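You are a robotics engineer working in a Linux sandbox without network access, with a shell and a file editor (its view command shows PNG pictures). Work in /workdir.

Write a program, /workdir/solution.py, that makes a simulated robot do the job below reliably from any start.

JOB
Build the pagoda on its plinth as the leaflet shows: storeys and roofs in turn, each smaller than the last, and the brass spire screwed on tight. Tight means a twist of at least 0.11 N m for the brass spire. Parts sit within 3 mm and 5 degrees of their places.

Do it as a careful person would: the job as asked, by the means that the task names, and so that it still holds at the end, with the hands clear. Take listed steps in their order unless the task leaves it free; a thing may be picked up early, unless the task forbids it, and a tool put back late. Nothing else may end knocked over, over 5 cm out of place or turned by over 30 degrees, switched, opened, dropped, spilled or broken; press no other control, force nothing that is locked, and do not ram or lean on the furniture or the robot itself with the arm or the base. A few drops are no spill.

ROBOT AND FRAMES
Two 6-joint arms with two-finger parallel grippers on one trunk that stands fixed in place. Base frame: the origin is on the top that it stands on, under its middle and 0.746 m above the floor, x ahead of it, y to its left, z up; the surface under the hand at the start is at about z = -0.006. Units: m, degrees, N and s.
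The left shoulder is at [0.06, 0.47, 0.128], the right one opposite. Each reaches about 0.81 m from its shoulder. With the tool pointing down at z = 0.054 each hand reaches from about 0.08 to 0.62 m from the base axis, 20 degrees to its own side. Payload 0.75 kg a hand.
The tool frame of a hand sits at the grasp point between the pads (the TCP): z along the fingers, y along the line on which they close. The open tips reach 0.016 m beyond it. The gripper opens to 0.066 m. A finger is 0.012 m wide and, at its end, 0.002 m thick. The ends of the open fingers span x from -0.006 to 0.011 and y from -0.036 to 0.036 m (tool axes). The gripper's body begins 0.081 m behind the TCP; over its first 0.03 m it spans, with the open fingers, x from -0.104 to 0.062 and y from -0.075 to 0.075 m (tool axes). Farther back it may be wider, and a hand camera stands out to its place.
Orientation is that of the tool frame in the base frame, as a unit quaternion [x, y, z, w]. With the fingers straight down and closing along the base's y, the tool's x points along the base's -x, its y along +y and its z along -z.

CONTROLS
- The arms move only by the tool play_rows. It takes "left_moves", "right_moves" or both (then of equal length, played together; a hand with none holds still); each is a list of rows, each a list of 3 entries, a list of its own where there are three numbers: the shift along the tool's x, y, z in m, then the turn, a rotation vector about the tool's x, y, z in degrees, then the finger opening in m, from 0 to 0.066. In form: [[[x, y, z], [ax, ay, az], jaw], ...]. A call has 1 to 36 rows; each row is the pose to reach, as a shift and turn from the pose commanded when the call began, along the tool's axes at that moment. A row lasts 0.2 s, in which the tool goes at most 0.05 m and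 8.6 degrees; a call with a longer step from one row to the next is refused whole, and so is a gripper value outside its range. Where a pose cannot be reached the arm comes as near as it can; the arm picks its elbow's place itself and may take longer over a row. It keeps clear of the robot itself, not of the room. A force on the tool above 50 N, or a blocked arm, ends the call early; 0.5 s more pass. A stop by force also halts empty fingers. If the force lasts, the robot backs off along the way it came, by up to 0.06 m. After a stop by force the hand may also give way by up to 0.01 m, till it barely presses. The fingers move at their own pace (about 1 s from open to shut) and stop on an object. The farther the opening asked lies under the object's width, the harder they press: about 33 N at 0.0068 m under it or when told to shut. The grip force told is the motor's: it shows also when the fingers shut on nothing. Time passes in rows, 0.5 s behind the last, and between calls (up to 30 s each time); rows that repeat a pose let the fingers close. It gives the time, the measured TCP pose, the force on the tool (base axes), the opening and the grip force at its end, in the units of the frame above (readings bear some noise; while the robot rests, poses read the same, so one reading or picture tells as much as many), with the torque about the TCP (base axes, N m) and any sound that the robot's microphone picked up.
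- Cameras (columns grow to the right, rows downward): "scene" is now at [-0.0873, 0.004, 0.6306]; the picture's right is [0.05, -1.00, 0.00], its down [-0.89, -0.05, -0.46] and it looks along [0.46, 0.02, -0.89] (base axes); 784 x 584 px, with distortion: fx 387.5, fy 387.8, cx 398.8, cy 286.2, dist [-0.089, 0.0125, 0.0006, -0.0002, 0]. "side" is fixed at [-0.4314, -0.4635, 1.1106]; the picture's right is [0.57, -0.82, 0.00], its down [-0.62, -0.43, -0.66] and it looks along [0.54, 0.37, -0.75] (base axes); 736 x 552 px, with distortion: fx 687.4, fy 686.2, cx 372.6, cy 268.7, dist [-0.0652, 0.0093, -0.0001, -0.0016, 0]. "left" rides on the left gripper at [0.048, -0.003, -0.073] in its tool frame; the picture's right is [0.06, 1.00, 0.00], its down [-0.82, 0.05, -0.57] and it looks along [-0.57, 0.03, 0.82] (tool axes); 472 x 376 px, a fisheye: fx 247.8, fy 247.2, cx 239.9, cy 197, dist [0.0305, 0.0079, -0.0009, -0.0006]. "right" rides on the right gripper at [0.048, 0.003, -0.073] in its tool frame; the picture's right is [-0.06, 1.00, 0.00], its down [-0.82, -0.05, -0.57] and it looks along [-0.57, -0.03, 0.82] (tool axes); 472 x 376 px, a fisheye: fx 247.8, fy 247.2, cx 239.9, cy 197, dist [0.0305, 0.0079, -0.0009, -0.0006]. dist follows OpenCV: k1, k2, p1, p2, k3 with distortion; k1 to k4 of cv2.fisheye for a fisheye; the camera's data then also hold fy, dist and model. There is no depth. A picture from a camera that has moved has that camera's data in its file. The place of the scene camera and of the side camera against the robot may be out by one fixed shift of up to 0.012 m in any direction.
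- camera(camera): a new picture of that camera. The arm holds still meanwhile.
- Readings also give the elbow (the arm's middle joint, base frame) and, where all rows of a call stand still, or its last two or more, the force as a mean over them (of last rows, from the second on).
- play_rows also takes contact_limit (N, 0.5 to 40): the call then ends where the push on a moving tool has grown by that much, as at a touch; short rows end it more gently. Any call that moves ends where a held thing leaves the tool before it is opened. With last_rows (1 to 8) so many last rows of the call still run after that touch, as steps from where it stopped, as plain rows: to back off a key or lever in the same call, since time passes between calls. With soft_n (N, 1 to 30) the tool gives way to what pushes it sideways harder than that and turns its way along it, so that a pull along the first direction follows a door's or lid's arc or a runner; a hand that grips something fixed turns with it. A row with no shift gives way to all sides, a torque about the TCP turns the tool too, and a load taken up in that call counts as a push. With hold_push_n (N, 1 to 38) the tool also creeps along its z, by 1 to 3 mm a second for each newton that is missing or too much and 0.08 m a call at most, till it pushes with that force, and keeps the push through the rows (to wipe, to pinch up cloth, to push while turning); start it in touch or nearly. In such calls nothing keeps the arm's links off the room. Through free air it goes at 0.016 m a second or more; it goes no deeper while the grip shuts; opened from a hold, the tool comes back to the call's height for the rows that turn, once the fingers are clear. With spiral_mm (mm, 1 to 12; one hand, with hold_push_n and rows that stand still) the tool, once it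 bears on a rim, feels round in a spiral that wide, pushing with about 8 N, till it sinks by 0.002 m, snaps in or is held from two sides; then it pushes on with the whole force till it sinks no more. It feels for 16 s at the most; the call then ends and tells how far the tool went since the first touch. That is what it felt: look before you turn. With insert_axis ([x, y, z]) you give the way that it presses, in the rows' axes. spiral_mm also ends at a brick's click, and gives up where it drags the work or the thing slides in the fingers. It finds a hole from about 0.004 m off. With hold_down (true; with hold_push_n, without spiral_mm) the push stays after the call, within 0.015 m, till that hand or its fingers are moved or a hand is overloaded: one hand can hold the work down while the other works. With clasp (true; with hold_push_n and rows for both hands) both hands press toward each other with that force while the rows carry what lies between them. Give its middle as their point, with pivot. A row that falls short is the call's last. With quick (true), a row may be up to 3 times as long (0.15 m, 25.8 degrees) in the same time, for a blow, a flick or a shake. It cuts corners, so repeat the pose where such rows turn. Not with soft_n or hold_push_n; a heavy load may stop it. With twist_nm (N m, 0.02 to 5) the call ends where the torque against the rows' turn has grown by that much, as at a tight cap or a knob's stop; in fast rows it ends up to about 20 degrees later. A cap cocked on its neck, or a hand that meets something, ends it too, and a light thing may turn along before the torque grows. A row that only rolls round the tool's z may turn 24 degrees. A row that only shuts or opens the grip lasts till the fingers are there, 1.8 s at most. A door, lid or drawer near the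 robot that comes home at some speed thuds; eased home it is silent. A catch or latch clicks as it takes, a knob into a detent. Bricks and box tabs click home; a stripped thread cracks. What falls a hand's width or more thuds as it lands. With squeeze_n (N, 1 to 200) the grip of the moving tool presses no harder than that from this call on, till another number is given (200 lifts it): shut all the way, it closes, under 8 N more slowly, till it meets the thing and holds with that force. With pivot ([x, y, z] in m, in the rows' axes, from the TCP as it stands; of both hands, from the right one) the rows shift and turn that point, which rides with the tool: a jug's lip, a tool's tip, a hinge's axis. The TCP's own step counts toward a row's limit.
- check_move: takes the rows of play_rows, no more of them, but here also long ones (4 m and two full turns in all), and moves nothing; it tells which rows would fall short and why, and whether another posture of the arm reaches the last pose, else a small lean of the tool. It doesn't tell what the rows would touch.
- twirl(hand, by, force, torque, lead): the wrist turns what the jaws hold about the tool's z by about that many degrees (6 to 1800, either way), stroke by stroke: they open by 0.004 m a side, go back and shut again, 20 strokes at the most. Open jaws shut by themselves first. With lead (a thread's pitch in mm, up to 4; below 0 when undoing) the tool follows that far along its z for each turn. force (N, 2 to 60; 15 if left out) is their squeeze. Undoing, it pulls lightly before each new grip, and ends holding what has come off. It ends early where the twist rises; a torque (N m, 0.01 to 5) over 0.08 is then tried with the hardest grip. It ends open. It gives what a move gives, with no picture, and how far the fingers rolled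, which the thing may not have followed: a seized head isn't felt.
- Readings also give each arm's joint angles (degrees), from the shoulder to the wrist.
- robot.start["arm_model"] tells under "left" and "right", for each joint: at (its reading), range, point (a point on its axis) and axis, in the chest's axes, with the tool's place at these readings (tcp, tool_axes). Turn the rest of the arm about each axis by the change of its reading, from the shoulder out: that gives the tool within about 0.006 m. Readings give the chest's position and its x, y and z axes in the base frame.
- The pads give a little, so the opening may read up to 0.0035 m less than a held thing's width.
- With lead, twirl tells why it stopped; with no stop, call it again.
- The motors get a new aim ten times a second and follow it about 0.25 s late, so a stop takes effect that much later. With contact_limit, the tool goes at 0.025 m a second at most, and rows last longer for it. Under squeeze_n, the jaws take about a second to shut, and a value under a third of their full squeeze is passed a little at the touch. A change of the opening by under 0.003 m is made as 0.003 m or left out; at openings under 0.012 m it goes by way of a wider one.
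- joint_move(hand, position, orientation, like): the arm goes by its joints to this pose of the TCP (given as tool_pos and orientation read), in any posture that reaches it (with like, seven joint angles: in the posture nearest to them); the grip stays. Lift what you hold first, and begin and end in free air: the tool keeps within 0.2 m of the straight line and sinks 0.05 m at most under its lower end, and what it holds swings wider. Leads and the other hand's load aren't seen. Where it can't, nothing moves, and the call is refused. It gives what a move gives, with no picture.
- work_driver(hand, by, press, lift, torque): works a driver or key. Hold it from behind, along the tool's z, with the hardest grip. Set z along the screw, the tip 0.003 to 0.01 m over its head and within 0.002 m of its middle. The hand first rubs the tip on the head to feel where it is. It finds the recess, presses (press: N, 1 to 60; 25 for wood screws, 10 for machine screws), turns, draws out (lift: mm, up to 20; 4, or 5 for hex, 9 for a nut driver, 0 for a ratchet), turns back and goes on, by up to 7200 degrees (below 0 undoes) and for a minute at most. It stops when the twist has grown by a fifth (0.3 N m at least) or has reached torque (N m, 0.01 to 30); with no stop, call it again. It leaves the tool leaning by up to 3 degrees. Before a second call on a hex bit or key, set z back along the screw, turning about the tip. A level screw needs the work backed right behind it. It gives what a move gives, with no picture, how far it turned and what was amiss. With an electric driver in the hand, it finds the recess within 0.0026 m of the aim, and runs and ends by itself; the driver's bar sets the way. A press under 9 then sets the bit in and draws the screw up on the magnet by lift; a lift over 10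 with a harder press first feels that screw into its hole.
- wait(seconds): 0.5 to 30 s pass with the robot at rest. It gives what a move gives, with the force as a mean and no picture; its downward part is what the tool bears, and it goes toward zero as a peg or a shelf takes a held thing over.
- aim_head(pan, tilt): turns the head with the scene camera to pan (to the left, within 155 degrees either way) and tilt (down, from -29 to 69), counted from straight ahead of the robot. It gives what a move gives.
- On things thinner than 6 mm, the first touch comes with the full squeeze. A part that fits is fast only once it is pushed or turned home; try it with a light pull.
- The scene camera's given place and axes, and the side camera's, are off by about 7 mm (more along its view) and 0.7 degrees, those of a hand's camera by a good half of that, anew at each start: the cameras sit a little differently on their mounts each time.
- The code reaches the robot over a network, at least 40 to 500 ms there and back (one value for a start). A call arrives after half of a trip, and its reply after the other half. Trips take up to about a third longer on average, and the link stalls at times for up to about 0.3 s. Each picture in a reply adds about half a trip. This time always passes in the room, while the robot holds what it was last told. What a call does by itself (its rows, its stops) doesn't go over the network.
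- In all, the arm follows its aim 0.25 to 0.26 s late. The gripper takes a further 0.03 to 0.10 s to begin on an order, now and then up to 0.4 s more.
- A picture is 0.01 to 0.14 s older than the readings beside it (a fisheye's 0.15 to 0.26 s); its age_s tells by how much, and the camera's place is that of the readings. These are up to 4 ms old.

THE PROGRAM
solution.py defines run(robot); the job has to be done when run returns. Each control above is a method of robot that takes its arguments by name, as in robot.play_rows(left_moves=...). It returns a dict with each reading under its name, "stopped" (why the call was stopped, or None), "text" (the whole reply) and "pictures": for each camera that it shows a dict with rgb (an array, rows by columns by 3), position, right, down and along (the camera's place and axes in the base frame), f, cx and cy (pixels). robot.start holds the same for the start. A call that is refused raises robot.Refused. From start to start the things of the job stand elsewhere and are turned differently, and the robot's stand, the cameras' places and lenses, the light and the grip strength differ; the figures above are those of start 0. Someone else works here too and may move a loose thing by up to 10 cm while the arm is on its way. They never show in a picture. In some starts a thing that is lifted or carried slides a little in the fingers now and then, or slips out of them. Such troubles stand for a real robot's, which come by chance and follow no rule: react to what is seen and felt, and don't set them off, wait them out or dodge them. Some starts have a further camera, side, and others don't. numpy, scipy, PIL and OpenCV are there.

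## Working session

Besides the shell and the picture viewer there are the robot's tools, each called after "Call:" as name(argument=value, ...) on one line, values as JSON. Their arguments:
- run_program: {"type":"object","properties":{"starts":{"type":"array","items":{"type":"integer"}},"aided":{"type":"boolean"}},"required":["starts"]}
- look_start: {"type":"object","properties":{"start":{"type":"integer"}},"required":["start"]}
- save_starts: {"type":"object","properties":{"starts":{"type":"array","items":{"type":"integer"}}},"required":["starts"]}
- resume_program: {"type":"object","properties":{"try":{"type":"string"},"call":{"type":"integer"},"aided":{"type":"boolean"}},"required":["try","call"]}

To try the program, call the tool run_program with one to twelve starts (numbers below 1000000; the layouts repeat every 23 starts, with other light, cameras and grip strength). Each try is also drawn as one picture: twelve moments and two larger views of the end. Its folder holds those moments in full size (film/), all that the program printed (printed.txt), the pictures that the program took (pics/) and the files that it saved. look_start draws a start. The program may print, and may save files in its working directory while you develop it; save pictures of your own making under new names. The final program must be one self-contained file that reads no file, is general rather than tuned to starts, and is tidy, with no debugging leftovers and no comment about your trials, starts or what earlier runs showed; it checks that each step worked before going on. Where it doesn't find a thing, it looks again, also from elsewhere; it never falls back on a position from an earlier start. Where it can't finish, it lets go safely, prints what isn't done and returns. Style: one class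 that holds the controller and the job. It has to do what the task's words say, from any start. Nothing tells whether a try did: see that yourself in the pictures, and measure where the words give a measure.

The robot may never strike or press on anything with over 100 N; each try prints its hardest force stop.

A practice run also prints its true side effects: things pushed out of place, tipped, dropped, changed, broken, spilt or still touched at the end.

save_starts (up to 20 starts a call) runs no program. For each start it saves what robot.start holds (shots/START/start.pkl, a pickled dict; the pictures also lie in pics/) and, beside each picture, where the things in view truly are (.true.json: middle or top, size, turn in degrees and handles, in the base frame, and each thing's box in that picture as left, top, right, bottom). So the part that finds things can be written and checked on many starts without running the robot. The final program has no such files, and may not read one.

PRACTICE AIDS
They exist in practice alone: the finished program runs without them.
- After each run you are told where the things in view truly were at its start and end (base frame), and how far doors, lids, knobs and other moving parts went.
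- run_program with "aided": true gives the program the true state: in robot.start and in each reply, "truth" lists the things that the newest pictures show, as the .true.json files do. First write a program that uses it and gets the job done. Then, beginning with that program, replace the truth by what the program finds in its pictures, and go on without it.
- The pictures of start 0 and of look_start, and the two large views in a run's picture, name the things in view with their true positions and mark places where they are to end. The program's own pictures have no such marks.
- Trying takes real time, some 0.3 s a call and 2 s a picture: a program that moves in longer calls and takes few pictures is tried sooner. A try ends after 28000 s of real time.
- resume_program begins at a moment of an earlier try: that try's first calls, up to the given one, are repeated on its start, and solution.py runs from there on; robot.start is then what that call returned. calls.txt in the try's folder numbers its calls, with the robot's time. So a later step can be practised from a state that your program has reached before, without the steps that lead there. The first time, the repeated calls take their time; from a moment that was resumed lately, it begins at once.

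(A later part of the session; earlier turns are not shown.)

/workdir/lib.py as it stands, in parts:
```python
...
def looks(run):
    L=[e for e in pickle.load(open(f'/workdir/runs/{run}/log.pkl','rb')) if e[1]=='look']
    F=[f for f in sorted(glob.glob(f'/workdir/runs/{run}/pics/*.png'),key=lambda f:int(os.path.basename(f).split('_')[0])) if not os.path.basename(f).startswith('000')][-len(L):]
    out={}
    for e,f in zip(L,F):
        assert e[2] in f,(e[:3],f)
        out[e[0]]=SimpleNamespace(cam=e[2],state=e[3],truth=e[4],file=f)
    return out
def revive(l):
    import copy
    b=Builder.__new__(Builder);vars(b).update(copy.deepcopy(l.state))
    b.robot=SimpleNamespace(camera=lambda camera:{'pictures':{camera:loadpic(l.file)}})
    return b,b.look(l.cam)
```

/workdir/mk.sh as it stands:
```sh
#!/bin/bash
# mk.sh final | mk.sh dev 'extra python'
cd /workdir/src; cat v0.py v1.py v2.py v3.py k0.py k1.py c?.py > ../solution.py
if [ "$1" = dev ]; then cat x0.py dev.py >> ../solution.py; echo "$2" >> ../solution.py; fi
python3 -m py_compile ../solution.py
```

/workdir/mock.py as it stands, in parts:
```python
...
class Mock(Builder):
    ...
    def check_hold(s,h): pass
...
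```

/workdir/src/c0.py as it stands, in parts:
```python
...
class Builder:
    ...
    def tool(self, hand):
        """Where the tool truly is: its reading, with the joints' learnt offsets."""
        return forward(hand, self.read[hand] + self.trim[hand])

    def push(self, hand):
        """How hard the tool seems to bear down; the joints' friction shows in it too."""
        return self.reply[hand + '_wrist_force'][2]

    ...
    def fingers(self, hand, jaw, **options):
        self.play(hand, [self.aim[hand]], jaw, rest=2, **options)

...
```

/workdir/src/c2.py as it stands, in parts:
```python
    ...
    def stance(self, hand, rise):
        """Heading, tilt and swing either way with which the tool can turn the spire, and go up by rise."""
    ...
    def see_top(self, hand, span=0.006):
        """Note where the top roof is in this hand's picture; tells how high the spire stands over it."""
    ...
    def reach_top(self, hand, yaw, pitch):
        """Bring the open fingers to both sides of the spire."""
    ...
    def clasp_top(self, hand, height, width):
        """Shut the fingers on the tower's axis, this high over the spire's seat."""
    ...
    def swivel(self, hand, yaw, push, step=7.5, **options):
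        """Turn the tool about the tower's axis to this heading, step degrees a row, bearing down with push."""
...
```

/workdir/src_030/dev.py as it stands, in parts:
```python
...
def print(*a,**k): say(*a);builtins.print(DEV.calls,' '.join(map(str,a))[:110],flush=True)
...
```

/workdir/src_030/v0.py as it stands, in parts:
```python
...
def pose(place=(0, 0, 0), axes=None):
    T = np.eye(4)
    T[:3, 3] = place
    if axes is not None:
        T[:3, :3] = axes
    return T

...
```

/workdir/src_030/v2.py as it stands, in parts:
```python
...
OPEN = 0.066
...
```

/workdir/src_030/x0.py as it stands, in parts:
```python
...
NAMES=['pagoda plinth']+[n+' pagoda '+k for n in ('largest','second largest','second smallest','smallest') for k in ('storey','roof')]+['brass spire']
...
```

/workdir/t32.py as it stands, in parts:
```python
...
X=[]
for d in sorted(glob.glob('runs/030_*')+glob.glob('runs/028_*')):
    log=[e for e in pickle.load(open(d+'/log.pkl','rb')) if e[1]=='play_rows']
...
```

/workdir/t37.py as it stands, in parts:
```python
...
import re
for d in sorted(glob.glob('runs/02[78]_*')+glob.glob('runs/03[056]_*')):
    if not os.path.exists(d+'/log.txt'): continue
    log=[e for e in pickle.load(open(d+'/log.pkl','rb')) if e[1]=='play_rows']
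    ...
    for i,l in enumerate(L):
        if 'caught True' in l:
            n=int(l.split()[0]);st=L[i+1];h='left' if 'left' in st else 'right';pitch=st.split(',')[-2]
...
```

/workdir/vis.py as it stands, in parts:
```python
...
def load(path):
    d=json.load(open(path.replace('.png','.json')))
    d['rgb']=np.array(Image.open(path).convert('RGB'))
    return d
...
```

Call:
resume_program(try="036_start180", call=368, aided=true)

```text
start 180: the program ran to its end; ended at 670 s after 65 calls; force stops 0; side effects: none; picture: runs/037_start180/film.png
truly, at the start (base frame, m): pagoda plinth middle [0.252, 0.069, 0.02], turned -107.0 degrees; largest pagoda storey middle [0.096, -0.142, 0.02], turned 45.0 degrees; largest pagoda roof middle [0.34, 0.413, 0.019], turned 1.0 degrees; second largest pagoda storey middle [0.084, 0.167, 0.02], turned -167.0 degrees; second largest pagoda roof middle [0.387, -0.127, 0.019], turned -153.0 degrees; second smallest pagoda storey middle [0.587, -0.197, 0.02], turned -118.0 degrees; second smallest pagoda roof middle [0.406, 0.261, 0.019], turned 71.0 degrees; smallest pagoda storey middle [0.383, 0.054, 0.02], turned 153.0 degrees; smallest pagoda roof middle [0.277, -0.281, 0.018], turned 116.0 degrees; brass spire middle [0.38, -0.278, 0.008], turned 135.0 degrees; pagoda leaflet middle [0.644, 0.143, 0.132], turned -83.0 degrees
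truly, at the end (base frame, m): pagoda plinth middle [0.252, 0.07, 0.02], turned -107.0 degrees; largest pagoda storey middle [0.252, 0.07, 0.051], turned 72.0 degrees; largest pagoda roof middle [0.253, 0.069, 0.08], turned -108.0 degrees; second largest pagoda storey middle [0.253, 0.069, 0.109], turned 162.0 degrees; second largest pagoda roof middle [0.253, 0.068, 0.138], turned -110.0 degrees; second smallest pagoda storey middle [0.253, 0.068, 0.166], turned -111.0 degrees; second smallest pagoda roof middle [0.253, 0.067, 0.195], turned -21.0 degrees; smallest pagoda storey middle [0.253, 0.067, 0.224], turned -21.0 degrees; smallest pagoda roof middle [0.254, 0.067, 0.253], turned 69.0 degrees; brass spire middle [0.254, 0.067, 0.296], turned -109.0 degrees; pagoda leaflet middle [0.644, 0.143, 0.132], turned -83.0 degrees
(0, 0, 0) 0 {} 0.0356 [-1  0  0] y-88 t0
[-1  0  0] y-88 t0
(0, 0, 0) -20 {} 0.0356 [-1  0  0] y-88 t0
(0, 0, 0) -20 {} 0.0356 [-1  0  0] y-88 t0
(0, 0, 0) 40 {} 0.0356 [-1  0  0] y-88 t0
200 0.0206 32.7 (0, 0, 0) 0 {} 0.0356 [-1  1  0] y-88 t0
(0, 0, 0) 40 {} 0.0356 [-1  0  0] y-87 t0
15 0.0007 1.1 (0, 0, 0) 0 {} 0.0357 [ 0 -3  0] y-110 t0
(0, 0, 0) 40 {} 0.0357 [ 0 -3  0] y-110 t0
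8 0.0125 5.1 (0, 0, 0) 0 {} 0.0364 [ 0 -4  0] y-110 t0
(0, 0, 0) 40 {} 0.0364 [ 0 -4  0] y-110 t0
200 0.0 23.7 (0, 0, 0) 0 {} 0.036 [ 0 -4  0] y-110 t0
(0, 0, 0) 40 {} 0.036 [ 0 -4  0] y-110 t0
15 0.0126 16.9 (0, 0, 0) 0 {} 0.0356 [ 0 -4  0] y-110 t0
(0, 0, 0) 40 {} 0.0356 [ 0 -4  0] y-110 t0
8 0.0125 10.2 (0, 0, 0) 0 {} 0.0356 [ 1 -5  0] y-110 t0
(0, 0, 0) 40 {} 0.0356 [ 1 -4  0] y-110 t0
200 0.0 26.0 (0, 0, 0) 0 {} 0.036 [-2 -3  0] y-110 t0
(0, 0, 0) 40 {} 0.036 [-1 -3  0] y-109 t0
15 0.0125 11.5 (0, 0, 0) 0 {} 0.0364 [ 0 -3  0] y-110 t0
(0, 0, 0) 40 {} 0.0364 [ 0 -3  0] y-110 t0
8 0.0126 6.8 (0, 0, 0) 0 {} 0.0356 [ 1 -4  0] y-109 t0
(0, 0, 0) 40 {} 0.0356 [ 1 -4  0] y-109 t0
```

```bash
cd /workdir && cat > src/e4.py <<'E'
def peek(b):
    c=b.robot.r.camera(camera="left");t=[t for t in c["truth"] if t["name"]==NAMES[9]][0]
    return np.array(t["centre"])*1e3,t["yaw"],t["tilt"]
def MAIN(b):
    h='left';rng=np.random.default_rng(0)
    yaw,pitch,swing=b.stance(h,.012);b.reach_top(h,yaw,pitch);res={}
    p0,y0,_=peek(b)
    for i in range(60):
        mode='ABC'[i%3];p0,y,_=peek(b)
        dy=rng.uniform(-6,6);dx=rng.uniform(-1,2.5)
        b.swivel(h,yaw+(y+88+22.5)%45-22.5+dy,-3)
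        hh=np.clip(b.see_top(h),0,.007)
        b.seat=pose(-dx*1e-3*b.tool(h)[:3,0])@b.seat
        b.fingers(h,OPEN,squeeze_n=12 if mode=='C' else 200)
        try: b.clasp_top(h,hh,.023)
        except RuntimeError: b.fingers(h,OPEN);continue
        b.swivel(h,b.clasp.yaw,14);g=b.gap[h];F=b.push(h)
        if mode=='B': b.swivel(h,b.clasp.yaw,-2)
        b.fingers(h,.04);p,_,t=peek(b)
        cl=np.linalg.norm(p-p0)>6
        res.setdefault(mode,[]).append('%.1f%s'%(g*1e3,'*' if cl else ''))
        if cl:
            out=[]
            for a in (20,40,60):
                b.swivel(h,b.clasp.yaw+20,-3);p,y1,t=peek(b);out.append((round(np.linalg.norm(p-p0)),y1-y))
            builtins.print(mode,'dx %.1f dy %.1f F %.0f'%(dx,dy,F),out)
        b.fingers(h,OPEN)
    for m in res: builtins.print(m,*res[m])
E
./mk.sh dev "$(cat src/e4.py)
RESUME='/workdir/runs/036_start180/state374.pkl'"; ls runs/036_start180/state37*
```

```text
runs/036_start180/state371.pkl
runs/036_start180/state374.pkl
```

Call:
resume_program(try="036_start180", call=374, aided=true)

```text
start 180: the program ran to its end; ended at 1445 s after 682 calls; force stops 0; side effects: none; picture: runs/038_start180/film.png
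truly, at the start (base frame, m): pagoda plinth middle [0.252, 0.069, 0.02], turned -107.0 degrees; largest pagoda storey middle [0.096, -0.142, 0.02], turned 45.0 degrees; largest pagoda roof middle [0.34, 0.413, 0.019], turned 1.0 degrees; second largest pagoda storey middle [0.084, 0.167, 0.02], turned -167.0 degrees; second largest pagoda roof middle [0.387, -0.127, 0.019], turned -153.0 degrees; second smallest pagoda storey middle [0.587, -0.197, 0.02], turned -118.0 degrees; second smallest pagoda roof middle [0.406, 0.261, 0.019], turned 71.0 degrees; smallest pagoda storey middle [0.383, 0.054, 0.02], turned 153.0 degrees; smallest pagoda roof middle [0.277, -0.281, 0.018], turned 116.0 degrees; brass spire middle [0.38, -0.278, 0.008], turned 135.0 degrees; pagoda leaflet middle [0.644, 0.143, 0.132], turned -83.0 degrees
truly, at the end (base frame, m): pagoda plinth middle [0.252, 0.07, 0.02], turned -107.0 degrees; largest pagoda storey middle [0.252, 0.07, 0.051], turned 73.0 degrees; largest pagoda roof middle [0.252, 0.071, 0.08], turned -107.0 degrees; second largest pagoda roof middle [0.252, 0.071, 0.138], turned -104.0 degrees; second smallest pagoda roof middle [0.252, 0.072, 0.195], turned -12.0 degrees; smallest pagoda storey middle [0.252, 0.072, 0.224], turned -9.0 degrees; smallest pagoda roof middle [0.252, 0.072, 0.253], turned 82.0 degrees; brass spire middle [0.252, 0.072, 0.296], turned -75.0 degrees; pagoda leaflet middle [0.644, 0.143, 0.132], turned -83.0 degrees
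A 20.6 20.6 20.7 20.6 20.6 20.6 20.6 20.6 20.6 20.6 20.6 20.6 20.6 20.7 20.6 20.6 20.6 20.6 20.6 20.6
B 20.6 20.6 20.6 20.6 20.6 20.6 20.6 20.6 21.3 20.6 20.6 20.6 20.6 20.6 20.6 20.6 20.6 20.6 20.6 20.7
C 21.1 21.0 21.1 21.0 21.0 21.0 21.0 21.0 21.0 21.1 21.0 21.0 21.0 21.0 21.0 21.1 21.0 21.0 21.1 21.1
```

```bash
cd /workdir && cat > t38.py <<'E'
from lib import *
for d in sorted(glob.glob('runs/028_*')+glob.glob('runs/03[056]_*')):
    L=open(d+'/log.txt').read().splitlines()
    looks_=[e for e in pickle.load(open(d+'/log.pkl','rb')) if e[1]=='look']
    for i,l in enumerate(L):
        if 'caught True' in l and L[i+1].split(',')[-2].strip()=='0':
            n=int(l.split()[0]);e=[e for e in looks_ if e[0]<=n][-1];s=e[3];h=e[2]
            if s['gap'][h]>.0212: continue
            b,v=revive(looks(d[5:])[e[0]]);b.check_hold(h);P=b.held[h].pose
            sp=[x for x in L[:i] if ' spire ' in x][-1]
            print(d[5:],h[0],s['gap'][h],(P[:3,3]*1e3).round(1),np.degrees(P[:2,2]).round(1),sp[sp.index('plinth'):])
E
python3 t38.py
```

```text
028_start11 l 0.0206 [-1.2  0.1 18.6] [1.  0.4] plinth -60.0 [0.5, -2.5, 6.1] [0.14, -0.02, 0.03]
028_start13 l 0.0205 [ 0.9  0.2 19.7] [-16.  -0.] plinth 23.0 [0.2, 0.4, 0.6] [0.01, 0.03, 0.05]
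028_start19 l 0.0207 [-1.3  0.  17.2] [-0.4  0.2] plinth -107.0 [-2.6, 5.8, -5.8] [-0.07, -0.07, 0.06]
030_start100 l 0.0204 [-0.5  0.1 19. ] [-0.1  0.2] plinth -8.0 [2.1, -3.3, 6.2] [-0.01, 0.08, -0.06]
030_start101 l 0.0204 [-2.9 -0.1 17.3] [0.9 0.3] plinth -169.0 [0.2, -2.9, 7.2] [0.13, -0.01, -0.01]
030_start94 r 0.0205 [ 0.3 -0.1 17.7] [ 0.1 -0.2] plinth -93.0 [1.6, 4.9, 5.4] [-0.16, 0.04, -0.04]
030_start95 r 0.0205 [-2.  -0.5 17. ] [1.1 0. ] plinth -4.0 [1.0, 2.7, 5.6] [-0.06, -0.05, 0.01]
030_start96 l 0.0204 [ 0.4  0.1 18.5] [-0.4  0.3] plinth 133.0 [0.9, -2.0, 8.3] [-0.02, -0.03, -0.03]
030_start98 l 0.0204 [-4.8 -0.2 17.6] [-0.1  0. ] plinth -169.0 [0.3, -0.2, 8.5] [-0.01, -0.01, -0.03]
035_start145 l 0.0205 [-1.1  0.3 17.6] [0.1 0.2] plinth -83.0 [1.2, -1.0, 2.8] [-0.02, 0.03, -0.01]
035_start149 l 0.0205 [ 1.2 -0.  16.6] [1.2 0.5] plinth -59.0 [-0.9, -2.0, 8.6] [0.1, 0.06, 0.01]
035_start151 l 0.0211 [ 3.4  0.2 17.9] [-4.6  0.2] plinth 22.0 [0.8, -5.4, 4.8] [0.09, 0.02, -0.01]
035_start157 l 0.0206 [-2.  -0.2 19.2] [0.3 0.5] plinth -107.0 [-1.8, 3.0, -3.4] [-0.05, -0.06, -0.01]
036_start162 r 0.0211 [ 1.2 -0.4 17.3] [-0.8 -0. ] plinth -70.0 [1.7, 0.9, 7.3] [0.02, -0.02, -0.01]
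036_start165 l 0.0204 [ 1.6  0.2 17.6] [-0.4 -0.2] plinth 134.0 [0.2, -2.0, 3.2] [-0.09, -0.12, -0.03]
036_start166 l 0.0206 [-1.2  0.  15.3] [10.6  0.5] plinth 56.0 [-2.1, 5.0, -1.7] [-0.09, -0.03, 0.04]
036_start166 l 0.0206 [-1.2  0.1 13.5] [-3.7  0.2] plinth 56.0 [0.6, -4.4, 11.4] [-0.05, 0.13, 0.01]
036_start170 l 0.0205 [-3.  -0.2 17. ] [0.8 0.1] plinth -169.0 [1.2, -0.7, 3.1] [-0.05, -0.03, 0.02]
036_start180 l 0.0206 [ 0.9  0.3 16.6] [0.2 0. ] plinth -107.0 [2.0, -3.5, 11.2] [0.06, 0.07, -0.02]
```

```bash
cd /workdir && cat mk.sh && wc -l src/* && cat src/c0*
```

```text
#!/bin/bash
# mk.sh final | mk.sh dev 'extra python'
cd /workdir/src; cat v0.py v1.py v2.py v3.py k0.py k1.py c?.py > ../solution.py
if [ "$1" = dev ]; then cat x0.py dev.py >> ../solution.py; echo "$2" >> ../solution.py; fi
python3 -m py_compile ../solution.py
   446 src/c0.py
   309 src/c1.py
   220 src/c2.py
    60 src/c3.py
    98 src/dev.py
    10 src/e0.py
    17 src/e1.py
    20 src/e2.py
    19 src/e3.py
    28 src/e4.py
    82 src/k0.py
    65 src/k1.py
   126 src/v0.py
    90 src/v1.py
    93 src/v2.py
   124 src/v3.py
    11 src/x0.py
  1818 total

PARK = {hand: downward((0.3, SHOULDERS[hand][1], 0.28)) for hand in SHOULDERS}
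TIPS = pose((0.0045, 0, 0.0169))
STICTION = np.radians([0.35, 0.65, 0.45, 0.15, 0.15, 0.15])
DOWN = np.array([0, 0, -1.0])
SNUG, TIGHT = 0.16, 0.3
LEAD, PLAY = 0.001, 2.9
NOTHING = (np.zeros((0, 3)), np.zeros(0))

def grip(k, yaw, pitch):
    """Tool pose in a part's axes, with the pads' ends on its middle."""
    if k == SPIRE:
        return spire_grip(yaw, pitch)
    depth = PARTS[k].tips + 0.005 * min(abs(np.sin(np.radians(pitch))), 0.6)
    return downward((0, 0, depth + 0.005), yaw, pitch) @ pose((0, 0, 0.005 / max(np.cos(np.radians(pitch)), 0.8))) @ inv(TIPS)

def spire_grip(yaw, pitch):
    """Tool pose in the spire's axes: from the side with the pads' middle on its foot, from above with the wrist's axis."""
    if abs(pitch) > 45:
        return downward((0, 0, 0.009), yaw, pitch) @ pose((-0.0045, 0, -0.0124))
    return downward((0, 0, 0.0085 + 0.008 * np.sin(np.radians(pitch))), yaw, pitch) @ pose((0, 0, -0.0105))

def opening(k):
    return min(OPEN, PARTS[k].width + 0.018)

def way_out(k, T, tool):
    """The shift that takes the fingers from a grip on the part at T to just over it."""
    up = unit(tool[:3, 1] * (DOWN @ tool[:3, 1]) - DOWN)
    corners = carry(T, lattice(PARTS[k].width / 2, PARTS[k].width, (0, PARTS[k].rise)))
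    return up * (0.02 if k == SPIRE else ((corners - (tool @ TIPS)[:3, 3]) @ up).max() + 0.006)

def lies(T):
    return T[2, 2] < 0.7

def leaning(T):
    """The rotation vector that lays a square part flat on its nearest face."""
    axis = T[:3, np.abs(T[2, :3]).argmax()]
    return unit(np.cross(DOWN, axis * np.sign(axis[2]))) * np.arccos(min(abs(axis[2]), 1))

def settled(k, T, limit=8):
    """The nearest pose in which a part rests on a level top, unless it leans by more degrees than limit."""
    if k == SPIRE:
        resting = turn('z', np.degrees(np.arctan2(T[1, 2], T[0, 2]))) @ LYING if lies(T) else upright(T)
    else:
        resting = twist(np.r_[0, 0, 0, leaning(T)]) @ T if np.linalg.norm(leaning(T)) < np.radians(limit) else T
    return pose(carry(T, (0, 0, 0.009)) - 0.009 * resting[:3, 2], resting[:3, :3])

def setting(grasp, face):
    """The pose on a spot from which a gripped part settles on this face; None if the hand cannot tip that far."""
    face = np.copysign(face, grasp.pitch)
    lean = grasp.pitch - face - np.clip(grasp.pitch - face, -40, 53)
    if abs(lean) > (10 if face else 25):
        return None
    T = turn('y', face + lean) @ turn('z', -grasp.yaw)
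    return lifted(T, -carry(T, PARTS[grasp.k].shape.edges[:, 0])[:, 2].min())

class Builder:
    """Stacks the pagoda with both arms, steering each move by the cameras."""

    def __init__(self, robot):
        self.robot = robot
        self.read, self.gap, self.aim, self.mount = {}, {}, {}, {}
        self.jaw = dict.fromkeys(SHOULDERS, OPEN)
        self.held = dict.fromkeys(SHOULDERS)
        self.trim = {hand: np.zeros(6) for hand in SHOULDERS}
        self.unsure = {hand: np.diag(np.radians([1.3, 0.9, 1.1, 2.5, 2.5, 2.5]) ** 2) for hand in SHOULDERS}
        self.places, self.stack = {}, [np.eye(4)]
        self.fallen, self.missed, self.shunned = {}, [], []
        self.table, self.leaflet, self.floor = 0.0, None, None
        self.head, self.head_fix, self.seat, self.home = None, np.eye(4), None, None
        self.clasp, self.tight, self.tops, self.troubles = None, False, [], 0
        self.note(robot.start)

    # Moving the arms

    def note(self, reply):
        for hand in SHOULDERS:
            if hand + '_tool_pos' in reply:
                self.read[hand] = solve(hand, read_pose(reply, hand))
                self.gap[hand] = reply[hand + '_finger_gap']
        self.reply = reply
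        return reply

    def tool(self, hand):
        """Where the tool truly is: its reading, with the joints' learnt offsets."""
        return forward(hand, self.read[hand] + self.trim[hand])

    def push(self, hand):
        """How hard the tool seems to bear down; the joints' friction shows in it too."""
        return self.reply[hand + '_wrist_force'][2]

    def joints(self, hand, T):
        return solve(hand, T) - self.trim[hand]

    def reset(self, hand):
        """Go up a little to a command that is known exactly."""
        if not self.held[hand] and self.jaw[hand] < OPEN:
            self.jaw[hand] = OPEN
            self.note(self.robot.play_rows(**{hand + '_moves': [[[0, 0, 0], [0, 0, 0], OPEN]] * 2}))
        q = self.read[hand]
        straight, swung = lifted(forward(hand, q), 0.02), forward(hand, np.clip(q - np.radians([0, 3, 0, 0, 0, 0]), *STOPS))
        for T in [straight] * bool(slack(hand, straight) > -3) + [swung]:
            try:
                self.note(self.robot.joint_move(hand=hand, position=T[:3, 3].tolist(), like=list(self.reply[hand + '_joint angles']),
                                                orientation=Rotation.from_matrix(T[:3, :3]).as_quat().tolist()))
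                self.aim[hand] = solve(hand, T)
                return
            except self.robot.Refused:
                continue
        self.aim[hand] = q - droop(hand, q)

    def follow(self, hand, path, **options):
        """Command these joint angles, one a row; tells whether a stop on torque ended that."""
        if not np.isfinite(path).all():
            raise RuntimeError(f'the {hand} arm is at the end of its reach')
        path = np.clip(path, *STOPS)
        for at in range(0, len(path), 20):
            back = inv(forward(hand, self.aim[hand]))
            steps = [untwist(back @ T) for T in forward(hand, path[at:at + 20])]
            rows = [[step[:3].tolist(), np.degrees(step[3:]).tolist(), float(self.jaw[hand])] for step in steps]
            reply = self.note(self.robot.play_rows(**{hand + '_moves': rows}, **options))
            self.aim[hand] = path[at:at + 20][-1]
            if 'torque grew' in (reply['stopped'] or ''):
                self.aim[hand] = self.read[hand]
                return True
            if reply['stopped'] or any('out of reach' in key for key in reply):
                self.reset(hand)
                raise RuntimeError(f'the {hand} arm stopped short: {reply["stopped"] or "out of reach"}')
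        return False

    def play(self, hand, stops, jaw=None, stride=0.04, rest=1, **options):
        """Go through these joint angles one after the other."""
        self.jaw[hand] = self.jaw[hand] if jaw is None else jaw
        path = [self.aim[hand]]
        for q in stops:
            path += list(line(hand, path[-1], q, stride)) + [q] * rest
        self.follow(hand, path[1:], **options)

    def fingers(self, hand, jaw, **options):
        self.play(hand, [self.aim[hand]], jaw, rest=2, **options)

    def shift(self, hand, step, **options):
        """Move the tool straight by step (base axes) and tell how far it went that way."""
        before = self.tool(hand)
        change = self.joints(hand, pose(step) @ before) - self.read[hand]
        if not np.isfinite(change).all():
            raise RuntimeError(f'the {hand} arm is at the end of its reach')
        slip = self.aim[hand] + droop(hand, self.read[hand]) - self.read[hand]
        free = np.where(slip * change < 0, np.sign(change) * 1.6 * STICTION, 0) * (np.abs(change) > 0.5 * STICTION)
        self.play(hand, [self.aim[hand] + free + change * share for share in (0.1, 0.4, 0.7, 1, 1)], rest=0, **options)
        return (self.tool(hand) - before)[:3, 3] @ unit(np.array(step))

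    def approach(self, hand, goal, point=(0, 0, 0.016), within=0.0009, tries=6):
        """Settle on goal from above, with each joint's friction taken up the way that it goes on downward."""
        q = self.joints(hand, goal)
        trend = self.joints(hand, lifted(goal, -0.008)) - q
        if not np.isfinite(trend).all():
            raise RuntimeError(f'the {hand} arm cannot reach its goal')
        way = np.sign(trend)
        lead = way * STICTION - droop(hand, q)
        if np.abs(self.aim[hand] - self.read[hand] - lead).max() < np.radians(0.7) and apart(goal, self.tool(hand))[0] < 0.012:
            lead = np.r_[(self.aim[hand] - self.read[hand])[:3], lead[3:]]
        for attempt in range(tries):
            back = q + lead - trend - way * (2 * STICTION + np.radians(0.25))
            self.play(hand, [back, back, q + lead - trend * 0.6, q + lead - trend * 0.25, q + lead, q + lead], rest=0, stride=0.025)
            miss = carry(goal, point) - carry(self.tool(hand), point)
            if np.linalg.norm(miss * (1, 1, 0.5)) < within * (1 + 0.1 * attempt):
                break
            lead = lead + (q - self.read[hand]) * (0.9, 0.9, 0.9, 0.5, 0.5, 0.5) / (1 + 0.5 * attempt)
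        return way * STICTION

    # Keeping clear

    def level(self, k):
        """Base-frame pose of a built part, or of the seat for the next one."""
        return self.places[0] @ (self.stack[k] if k < len(self.stack) else self.stack[-1] @ pose((0, 0, PARTS[k - 1].rise)))

    def poses(self, without=()):
        poses = {**self.places, **{k: self.level(k) for k in range(len(self.stack)) if 0 in self.places}}
        return {k: T for k, T in poses.items() if k not in without}

    def things(self, without=()):
        return [b for k, T in self.poses(without).items() for b in part_boxes(k, T)]

    def balls(self, hand, tools=None, gap=OPEN):
        tools, load = self.tool(hand) if tools is None else tools, self.held[hand]
        centres, radii = arm_balls(hand, tools, PARTS[load.k].width if load else gap)
        if load:
            points = carry(load.pose, part_balls(load.k)) @ np.swapaxes(tools[..., :3, :3], -1, -2) + tools[..., None, :3, 3]
            centres, radii = np.concatenate([centres, points], -2), np.r_[radii, [0.008] * points.shape[-2]]
        return centres, radii

    def room(self, hand, tools, without=(), gap=OPEN, other=None, low=False):
        """The least distance of the arm and its load from anything, at each tool pose; low leaves out fingers over the table."""
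        centres, radii = self.balls(hand, np.asarray(tools), gap)
        gaps = clearance(FIXED + [HEAD] + [self.leaflet] * bool(self.leaflet) + self.things(without), centres, radii).min(-1)
        gaps[..., UPPER_ARM] = 1
        height = centres[..., 2] - radii - self.table
        height[..., :8] += low
        height[..., UPPER_ARM.stop:] += low
        gaps = np.minimum(gaps, height)
        far, sizes = self.balls(OTHER[hand]) if other is None else other
        if len(far):
            gaps = np.minimum(gaps, (np.linalg.norm(centres[..., None, :] - far, axis=-1) - sizes).min(-1) - radii - 0.02)
        return np.nan_to_num(gaps.min(-1), nan=-1)

    def berth(self, hand, tools, without=()):
        """The least distance of the arm behind its fingers from the tower, which a touch on an eave would topple."""
        hull = [box(self.level(k), PARTS[k].half, PARTS[k].half, 0.03) for k in range(2, len(self.stack), 2) if k not in without]
        centres, radii = arm_balls(hand, tools)
        return clearance(hull, centres[..., 8:, :], radii[8:]).min((-2, -1)) if hull else 1

    def travel(self, hand, goal):
        """Take the cheapest way to goal that keeps clear of everything known."""
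        ends = [self.read[hand] + self.trim[hand], solve(hand, goal)]
        if not np.isfinite(ends).all():
            raise RuntimeError(f'the {hand} arm cannot reach its goal')
        nodes = list(ends)
        for T in forward(hand, ends):
            inward = unit((SHOULDERS[hand] - T[:3, 3]) * (1, 1, 0))
            nodes += [solve(hand, pose(pull * inward - rise * DOWN) @ T) for rise in (0, 0.03, 0.07, 0.13, 0.2, 0.28)
                      for pull in (0, 0.08, 0.18) if rise or pull]
            nodes += [solve(hand, pose(side * np.cross(T[:3, 1], DOWN) - 0.02 * DOWN) @ T) for side in (-0.07, 0.07)]
        for share in (0, 0.5, 1):
            middle = ends[0] + share * (ends[1] - ends[0])
            for out, z in ((0.25, 0.2), (0.25, 0.38), (0.4, 0.15), (0.4, 0.33)):
                q = solve(hand, downward(SHOULDERS[hand] * (1, 1, 0) + (out, 0, z)))
                nodes.append(np.r_[middle[0], q[1:5], middle[5]])
        nodes = np.array(ends + [np.clip(q, LOWEST, HIGHEST) for q in nodes[2:] if np.isfinite(q).all()])
        tools = forward(hand, nodes)[:, :3, 3]
        cost = np.linalg.norm(tools[:, None] - tools, axis=-1) + 0.1 * np.abs(nodes[:, None] - nodes).max(-1) + 0.05
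        least, fresh, limit = {}, True, min(0.004, *self.room(hand, forward(hand, ends)) - 0.003)
        while fresh:
            before, route = dijkstra(cost, indices=0, return_predecessors=True)[1], [1]
            while route[0]:
                route.insert(0, before[route[0]])
            legs = list(zip(route, route[1:]))
            fresh = [leg for leg in legs if leg not in least]
            for a, b in fresh:
                gaps = self.room(hand, forward(hand, line(hand, nodes[a], nodes[b], 0.015)))
                least[a, b] = gaps.min()
                cost[a, b] += 0.1 * np.sum(np.maximum(1 - gaps / 0.035, 0) ** 3) + 5 * (gaps.min() < limit)
        if min(least[leg] for leg in legs) < limit:
            raise RuntimeError(f'no free way for the {hand} arm')
        stops = nodes[route[1:]] - self.trim[hand]
        self.play(hand, stops - droop(hand, stops), stride=0.03 if self.held[hand] else 0.04)

    def park(self, hands=SHOULDERS):
        for hand in sorted(hands, key=lambda hand: -self.tool(hand)[2, 3]):
            if apart(self.tool(hand), PARK[hand])[0] > 0.04:
                self.travel(hand, PARK[hand])

    # Seeing

    def look(self, camera):
        view = make_view(self.robot.camera(camera=camera)['pictures'][camera])
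        if camera in self.mount:
            view.pose = self.tool(camera) @ self.mount[camera]
            view.hidden = finger_mask(view, self.mount[camera], self.gap[camera])
        elif camera == 'scene':
            view.pose = view.pose @ self.head_fix
        view.known = cover(view, FIXED + [self.leaflet] * bool(self.leaflet)) if camera == 'scene' else view.known
        if camera == 'scene':
            for hand in SHOULDERS:
                view.hidden |= cover(view, (), *self.balls(hand))
        return view

    def calibrate(self):
        """Find how the three cameras sit: the hands' by their fingers, the head's by the arms' base plates."""
        for hand in SHOULDERS:
            self.reset(hand)
            self.fingers(hand, OPEN)
            views = []
            for T in (downward(PARK[hand][:3, 3] + (0.06, -0.3 * SHOULDERS[hand][1], 0), 0, -15), PARK[hand]):
                self.travel(hand, T)
                views.append(self.look(hand))
            self.mount[hand] = find_mount(views, inv(forward(hand, self.read[hand])) @ views[-1].pose)
        self.turn_head(0, 62)
        view = self.look('scene')
        view.hidden |= cover(view, FIXED[2:])
        lever = np.eye(6)
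        lever[:3, 3:] = np.cross(view.pose[:3, 3], np.eye(3)).T
        plates = search(view, PLATES, [turn('z', a) for a in (-1, 0, 1)], lattice(0.032, 0.004, np.arange(-0.032, 0.033, 0.008)),
                        lever @ spread(0.012, 0.012, 0.6, 0.6) @ lever.T)
        if plates.score > 0.5:
            self.head_fix = inv(plates.pose @ view.pose)

    def turn_head(self, pan, tilt):
        if self.head != (pan, tilt):
            self.note(self.robot.aim_head(pan=pan, tilt=tilt))
            self.head = (pan, tilt)

    def built(self):
        """The built parts as a group in the plinth's axes."""
        return [(PARTS[k].shape, T) for k, T in enumerate(self.stack)]

    def survey(self, needed):
        """Look over the table with the head and note all that lies there; needed parts that it misses are searched for."""
        self.park()
        seen, views = {}, []
        for direction in ((0, 62), (30, 58), (-30, 58), (0, 45)):
            self.turn_head(*direction)
            view = self.look('scene')
            if self.leaflet is None:
                self.leaflet = find_leaflet(view, self.table)
                view.known |= cover(view, [self.leaflet] * bool(self.leaflet))
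            if len(self.stack) > 1 and not views:
                self.follow_tower(view)
                self.recount(view)
            loose = list(range(len(self.stack), SPIRE + 1)) + [0] * (len(self.stack) == 1)
            view.known |= cover(view, self.things(loose))
            fits = find_parts(view, [k for k in loose if k not in seen], (0.25, 0, self.table), 0.62)
            if self.floor is None and len(fits) > 3:
                self.table = float(np.median([(view.pose @ f.pose)[2, 3] for k, f in fits.items() if k != SPIRE]))
            if not views:
                self.floor = top_view(view, (0.25, 0, self.table), 0.62)
            for k, found in fits.items():
                T, eye = view.pose @ found.pose, view.pose[:3, 3]
                if k in self.places and (k == SPIRE or k in self.fallen) and apart(T, self.places[k])[0] < 0.04:
                    T = self.places[k]
                elif k != SPIRE:
                    T = pose(eye + (T[:3, 3] - eye) * (self.table - eye[2]) / (T[2, 3] - eye[2]), upright(T)[:3, :3])
                if not any(k == j and apart(T, vain)[0] < 0.012 for j, vain in self.missed):
                    seen[k] = T
            self.places.update(seen)
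            if all(k in self.places for k in (needed if views else loose)):
                return
            views.append(view)
        for k in needed:
            if k not in self.places and not any(self.find_fallen(view, k, (0.25, 0), 0.62) for view in views):
                self.sweep(k)

    def neighbours(self, view, k, place):
        """The other parts round a place, as bodies in a camera's frame."""
        return [(PARTS[j].shape, inv(view.pose) @ T) for j, T in self.poses([k]).items() if np.linalg.norm(T[:2, 3] - place[:2]) < 0.14]

    def find_fallen(self, view, k, centre, span):
        """Look for a storey or roof that has tumbled, on the table or on the tower; tells whether it is there."""
        if not 0 < k < SPIRE:
            return False
        view.known |= cover(view, self.things([k]))
        places = [T[:3, 3] - 0.022 * DOWN for T in spots(view, PARTS[k].stuff, np.r_[centre, self.table], span, 4)]
        if 0 in self.places:
            places.append(self.level(len(self.stack))[:3, 3] - 0.022 * DOWN)
        fits = [find_tumbled(view, k, place, self.neighbours(view, k, place)) for place in places]
        fits = [found for found in fits if found.score > 0.5 and found.support > 50 and coloured(view, k, found.pose)]
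        if fits:
            self.places[k] = self.fallen[k] = settled(k, view.pose @ max(fits, key=evidence).pose)
        return bool(fits)

    def follow_tower(self, view):
        """Find the tower again in the head's picture, also if it has been pushed."""
        for span, step, yaws in ((0.01, 0.002, [0]), (0.12, 0.004, range(-40, 41, 10))):
            guesses = [self.places[0] @ turn('z', yaw) for yaw in yaws]
            found = search(view, self.built(), guesses, lattice(span, step), spread(0.004, 0.002, 0.5, 3))
            if found.score > 0.5:
                T = upright(view.pose @ found.pose)
                T[2, 3] = self.table
                self.places[0] = T
                return

    def see_level(self, view, k, poses):
        """Fit a built part, however it is twisted, in the head's picture, among the others at these poses."""
        others = [(PARTS[j].shape, inv(view.pose) @ T) for j, T in enumerate(poses) if j != k]
        return search(view, [(PARTS[k].shape, np.eye(4))], [self.level(k) @ turn('z', a) for a in range(-30, 31, 3)],
                      lattice(0.004, 0.002), spread(0.002, 0.001, 0.3, 4), others)

    def recount(self, view):
        """Count the top parts as loose again where they no longer stand on the tower."""
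        for k in range(min(len(self.stack), SPIRE) - 1, 0, -1):
            if self.see_level(view, k, [self.level(j) for j in range(len(self.stack))]).score > 0.3:
                return
            self.stack, self.tight, self.tops = self.stack[:k], False, []

    def sweep(self, k):
        """Search the table for a part with the hands' cameras, from where it was last on."""
        self.missed = []
        last = self.fallen.get(k, pose((0.5, 0, 0)))[:2, 3]
        centres = [(x, side * y) for side in (1, -1) for x, y in ((0.5, 0.08), (0.3, 0.2), (0.5, 0.35), (0.1, 0.2), (0.3, 0.55), (-0.08, 0.22))]
        for x, y in sorted(centres + [(0.25, 0), last], key=lambda centre: np.linalg.norm(centre - last)):
            hand = 'left' if y > 0 else 'right'
            tools = np.array([downward((x, y, z), yaw, pitch) @ pose((0, 0, -0.15)) for z in (0, 0.06)
                              for yaw in range(0, 360, 20) for pitch in (15, 35, 50)])
            ease = np.minimum(slack(hand, tools) / 12, self.room(hand, tools, other=NOTHING) / 0.03)
            if ease.max() < 0.5:
                continue
            self.park([OTHER[hand]])
            self.travel(hand, tools[ease.argmax()])
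            view = self.look(hand)
            view.known = cover(view, FIXED + self.things() + [self.leaflet] * bool(self.leaflet))
            found = find_parts(view, [k], (x, y, self.table), 0.22).get(k)
            if found:
                self.places[k] = settled(k, view.pose @ found.pose)
            if found or self.find_fallen(view, k, (x, y), 0.22):
                self.park()
                return
        raise RuntimeError(f'cannot find the {PARTS[k].name}')

    def sight(self, hand, view, group, guess, span, vague, others=(), learn=False):
        """Fit a group near its guessed pose in a hand's picture; with learn, what differs corrects the joints' offsets."""
        q = self.read[hand] + self.trim[hand]
        J = np.stack([untwist(inv(guess) @ forward(hand, q) @ inv(forward(hand, q + 1e-5 * e)) @ guess) for e in np.eye(6)], 1) / 1e-5
        doubt = J @ self.unsure[hand] @ J.T + vague
        if span:
            values, axes = np.linalg.eigh(doubt[3:, 3:])
            leans = [s * np.sqrt(value) * axis for value, axis in zip(values, axes.T) if value > 0.03 ** 2 for s in (-1.3, 1.3)]
            shifts = lattice(span, 0.0035, (-0.3 * span, 0, 0.3 * span)) @ facing(guess[:3, 3] - view.pose[:3, 3]).T
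            found = search(view, group, [guess @ twist(np.r_[0, 0, 0, lean]) for lean in [np.zeros(3)] + leans], shifts, doubt, others, 3)
        else:
            found = fit(view, group, inv(view.pose) @ guess, doubt, others, reaches=(7, 4, 3, 2))
        if learn and found.score > 0.4:
            self.learn(hand, J, untwist(inv(guess) @ view.pose @ found.pose), vague + 3 * found.doubt)
            view.pose = self.tool(hand) @ self.mount[hand]
        return found

    def learn(self, hand, J, miss, noise):
        total = inv(J @ self.unsure[hand] @ J.T + noise)
        if miss @ total @ miss < 30:
            gain = self.unsure[hand] @ J.T @ total
            self.trim[hand] = self.trim[hand] + gain @ miss
            self.unsure[hand] = self.unsure[hand] - gain @ J @ self.unsure[hand] + np.eye(6) * np.radians(0.12) ** 2

    def locate(self, hand, k, first):
        """Find a loose part with the hand's camera, also where it has been moved to; tells how far that is."""
        view, group, guess = self.look(hand), [(PARTS[k].shape, np.eye(4))], self.places[k]
        fallen = k in self.fallen and k != SPIRE
        others = self.neighbours(view, k, guess[:3, 3]) if fallen else []
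        if k == SPIRE:
            vague = spread(0.002, 0.004, 0.5, 0.5) + np.diag([0, 0.004, 0, np.radians(10 if first else 3) * lies(guess), 0, 0]) ** 2
        else:
            vague = spread(0.005, 0.004, 0.5 + 3 * fallen, 2) if first else spread(0.003, 0.003, 0.5 + fallen, 1)
        fits = [self.sight(hand, view, group, guess, 0.035 if first else 0.007, vague, others, first and not fallen and k != SPIRE)]
        if fits[0].score < 0.5:
            fits += find_parts(view, [k], np.r_[guess[:2, 3], self.table], 0.16).values()
        if first and k != SPIRE and (fallen or fits[-1].score < 0.45):
            fits.append(find_tumbled(view, k, carry(guess, (0, 0, 0.015)), others))
        found = max(fits, key=evidence)
        if found.score < PARTS[k].sure:
            self.missed.append((k, self.places.pop(k)))
            self.fallen[k] = guess
            raise RuntimeError(f'the {PARTS[k].name} is not where it was')
        self.places[k] = quartered(settled(k, view.pose @ found.pose), guess)
        if np.linalg.norm((guess - self.places[k])[2, :3]) > 0.3:
            self.fallen[k] = guess
            raise RuntimeError(f'the {PARTS[k].name} rests another way')
        return apart(guess, self.places[k])[0]
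```

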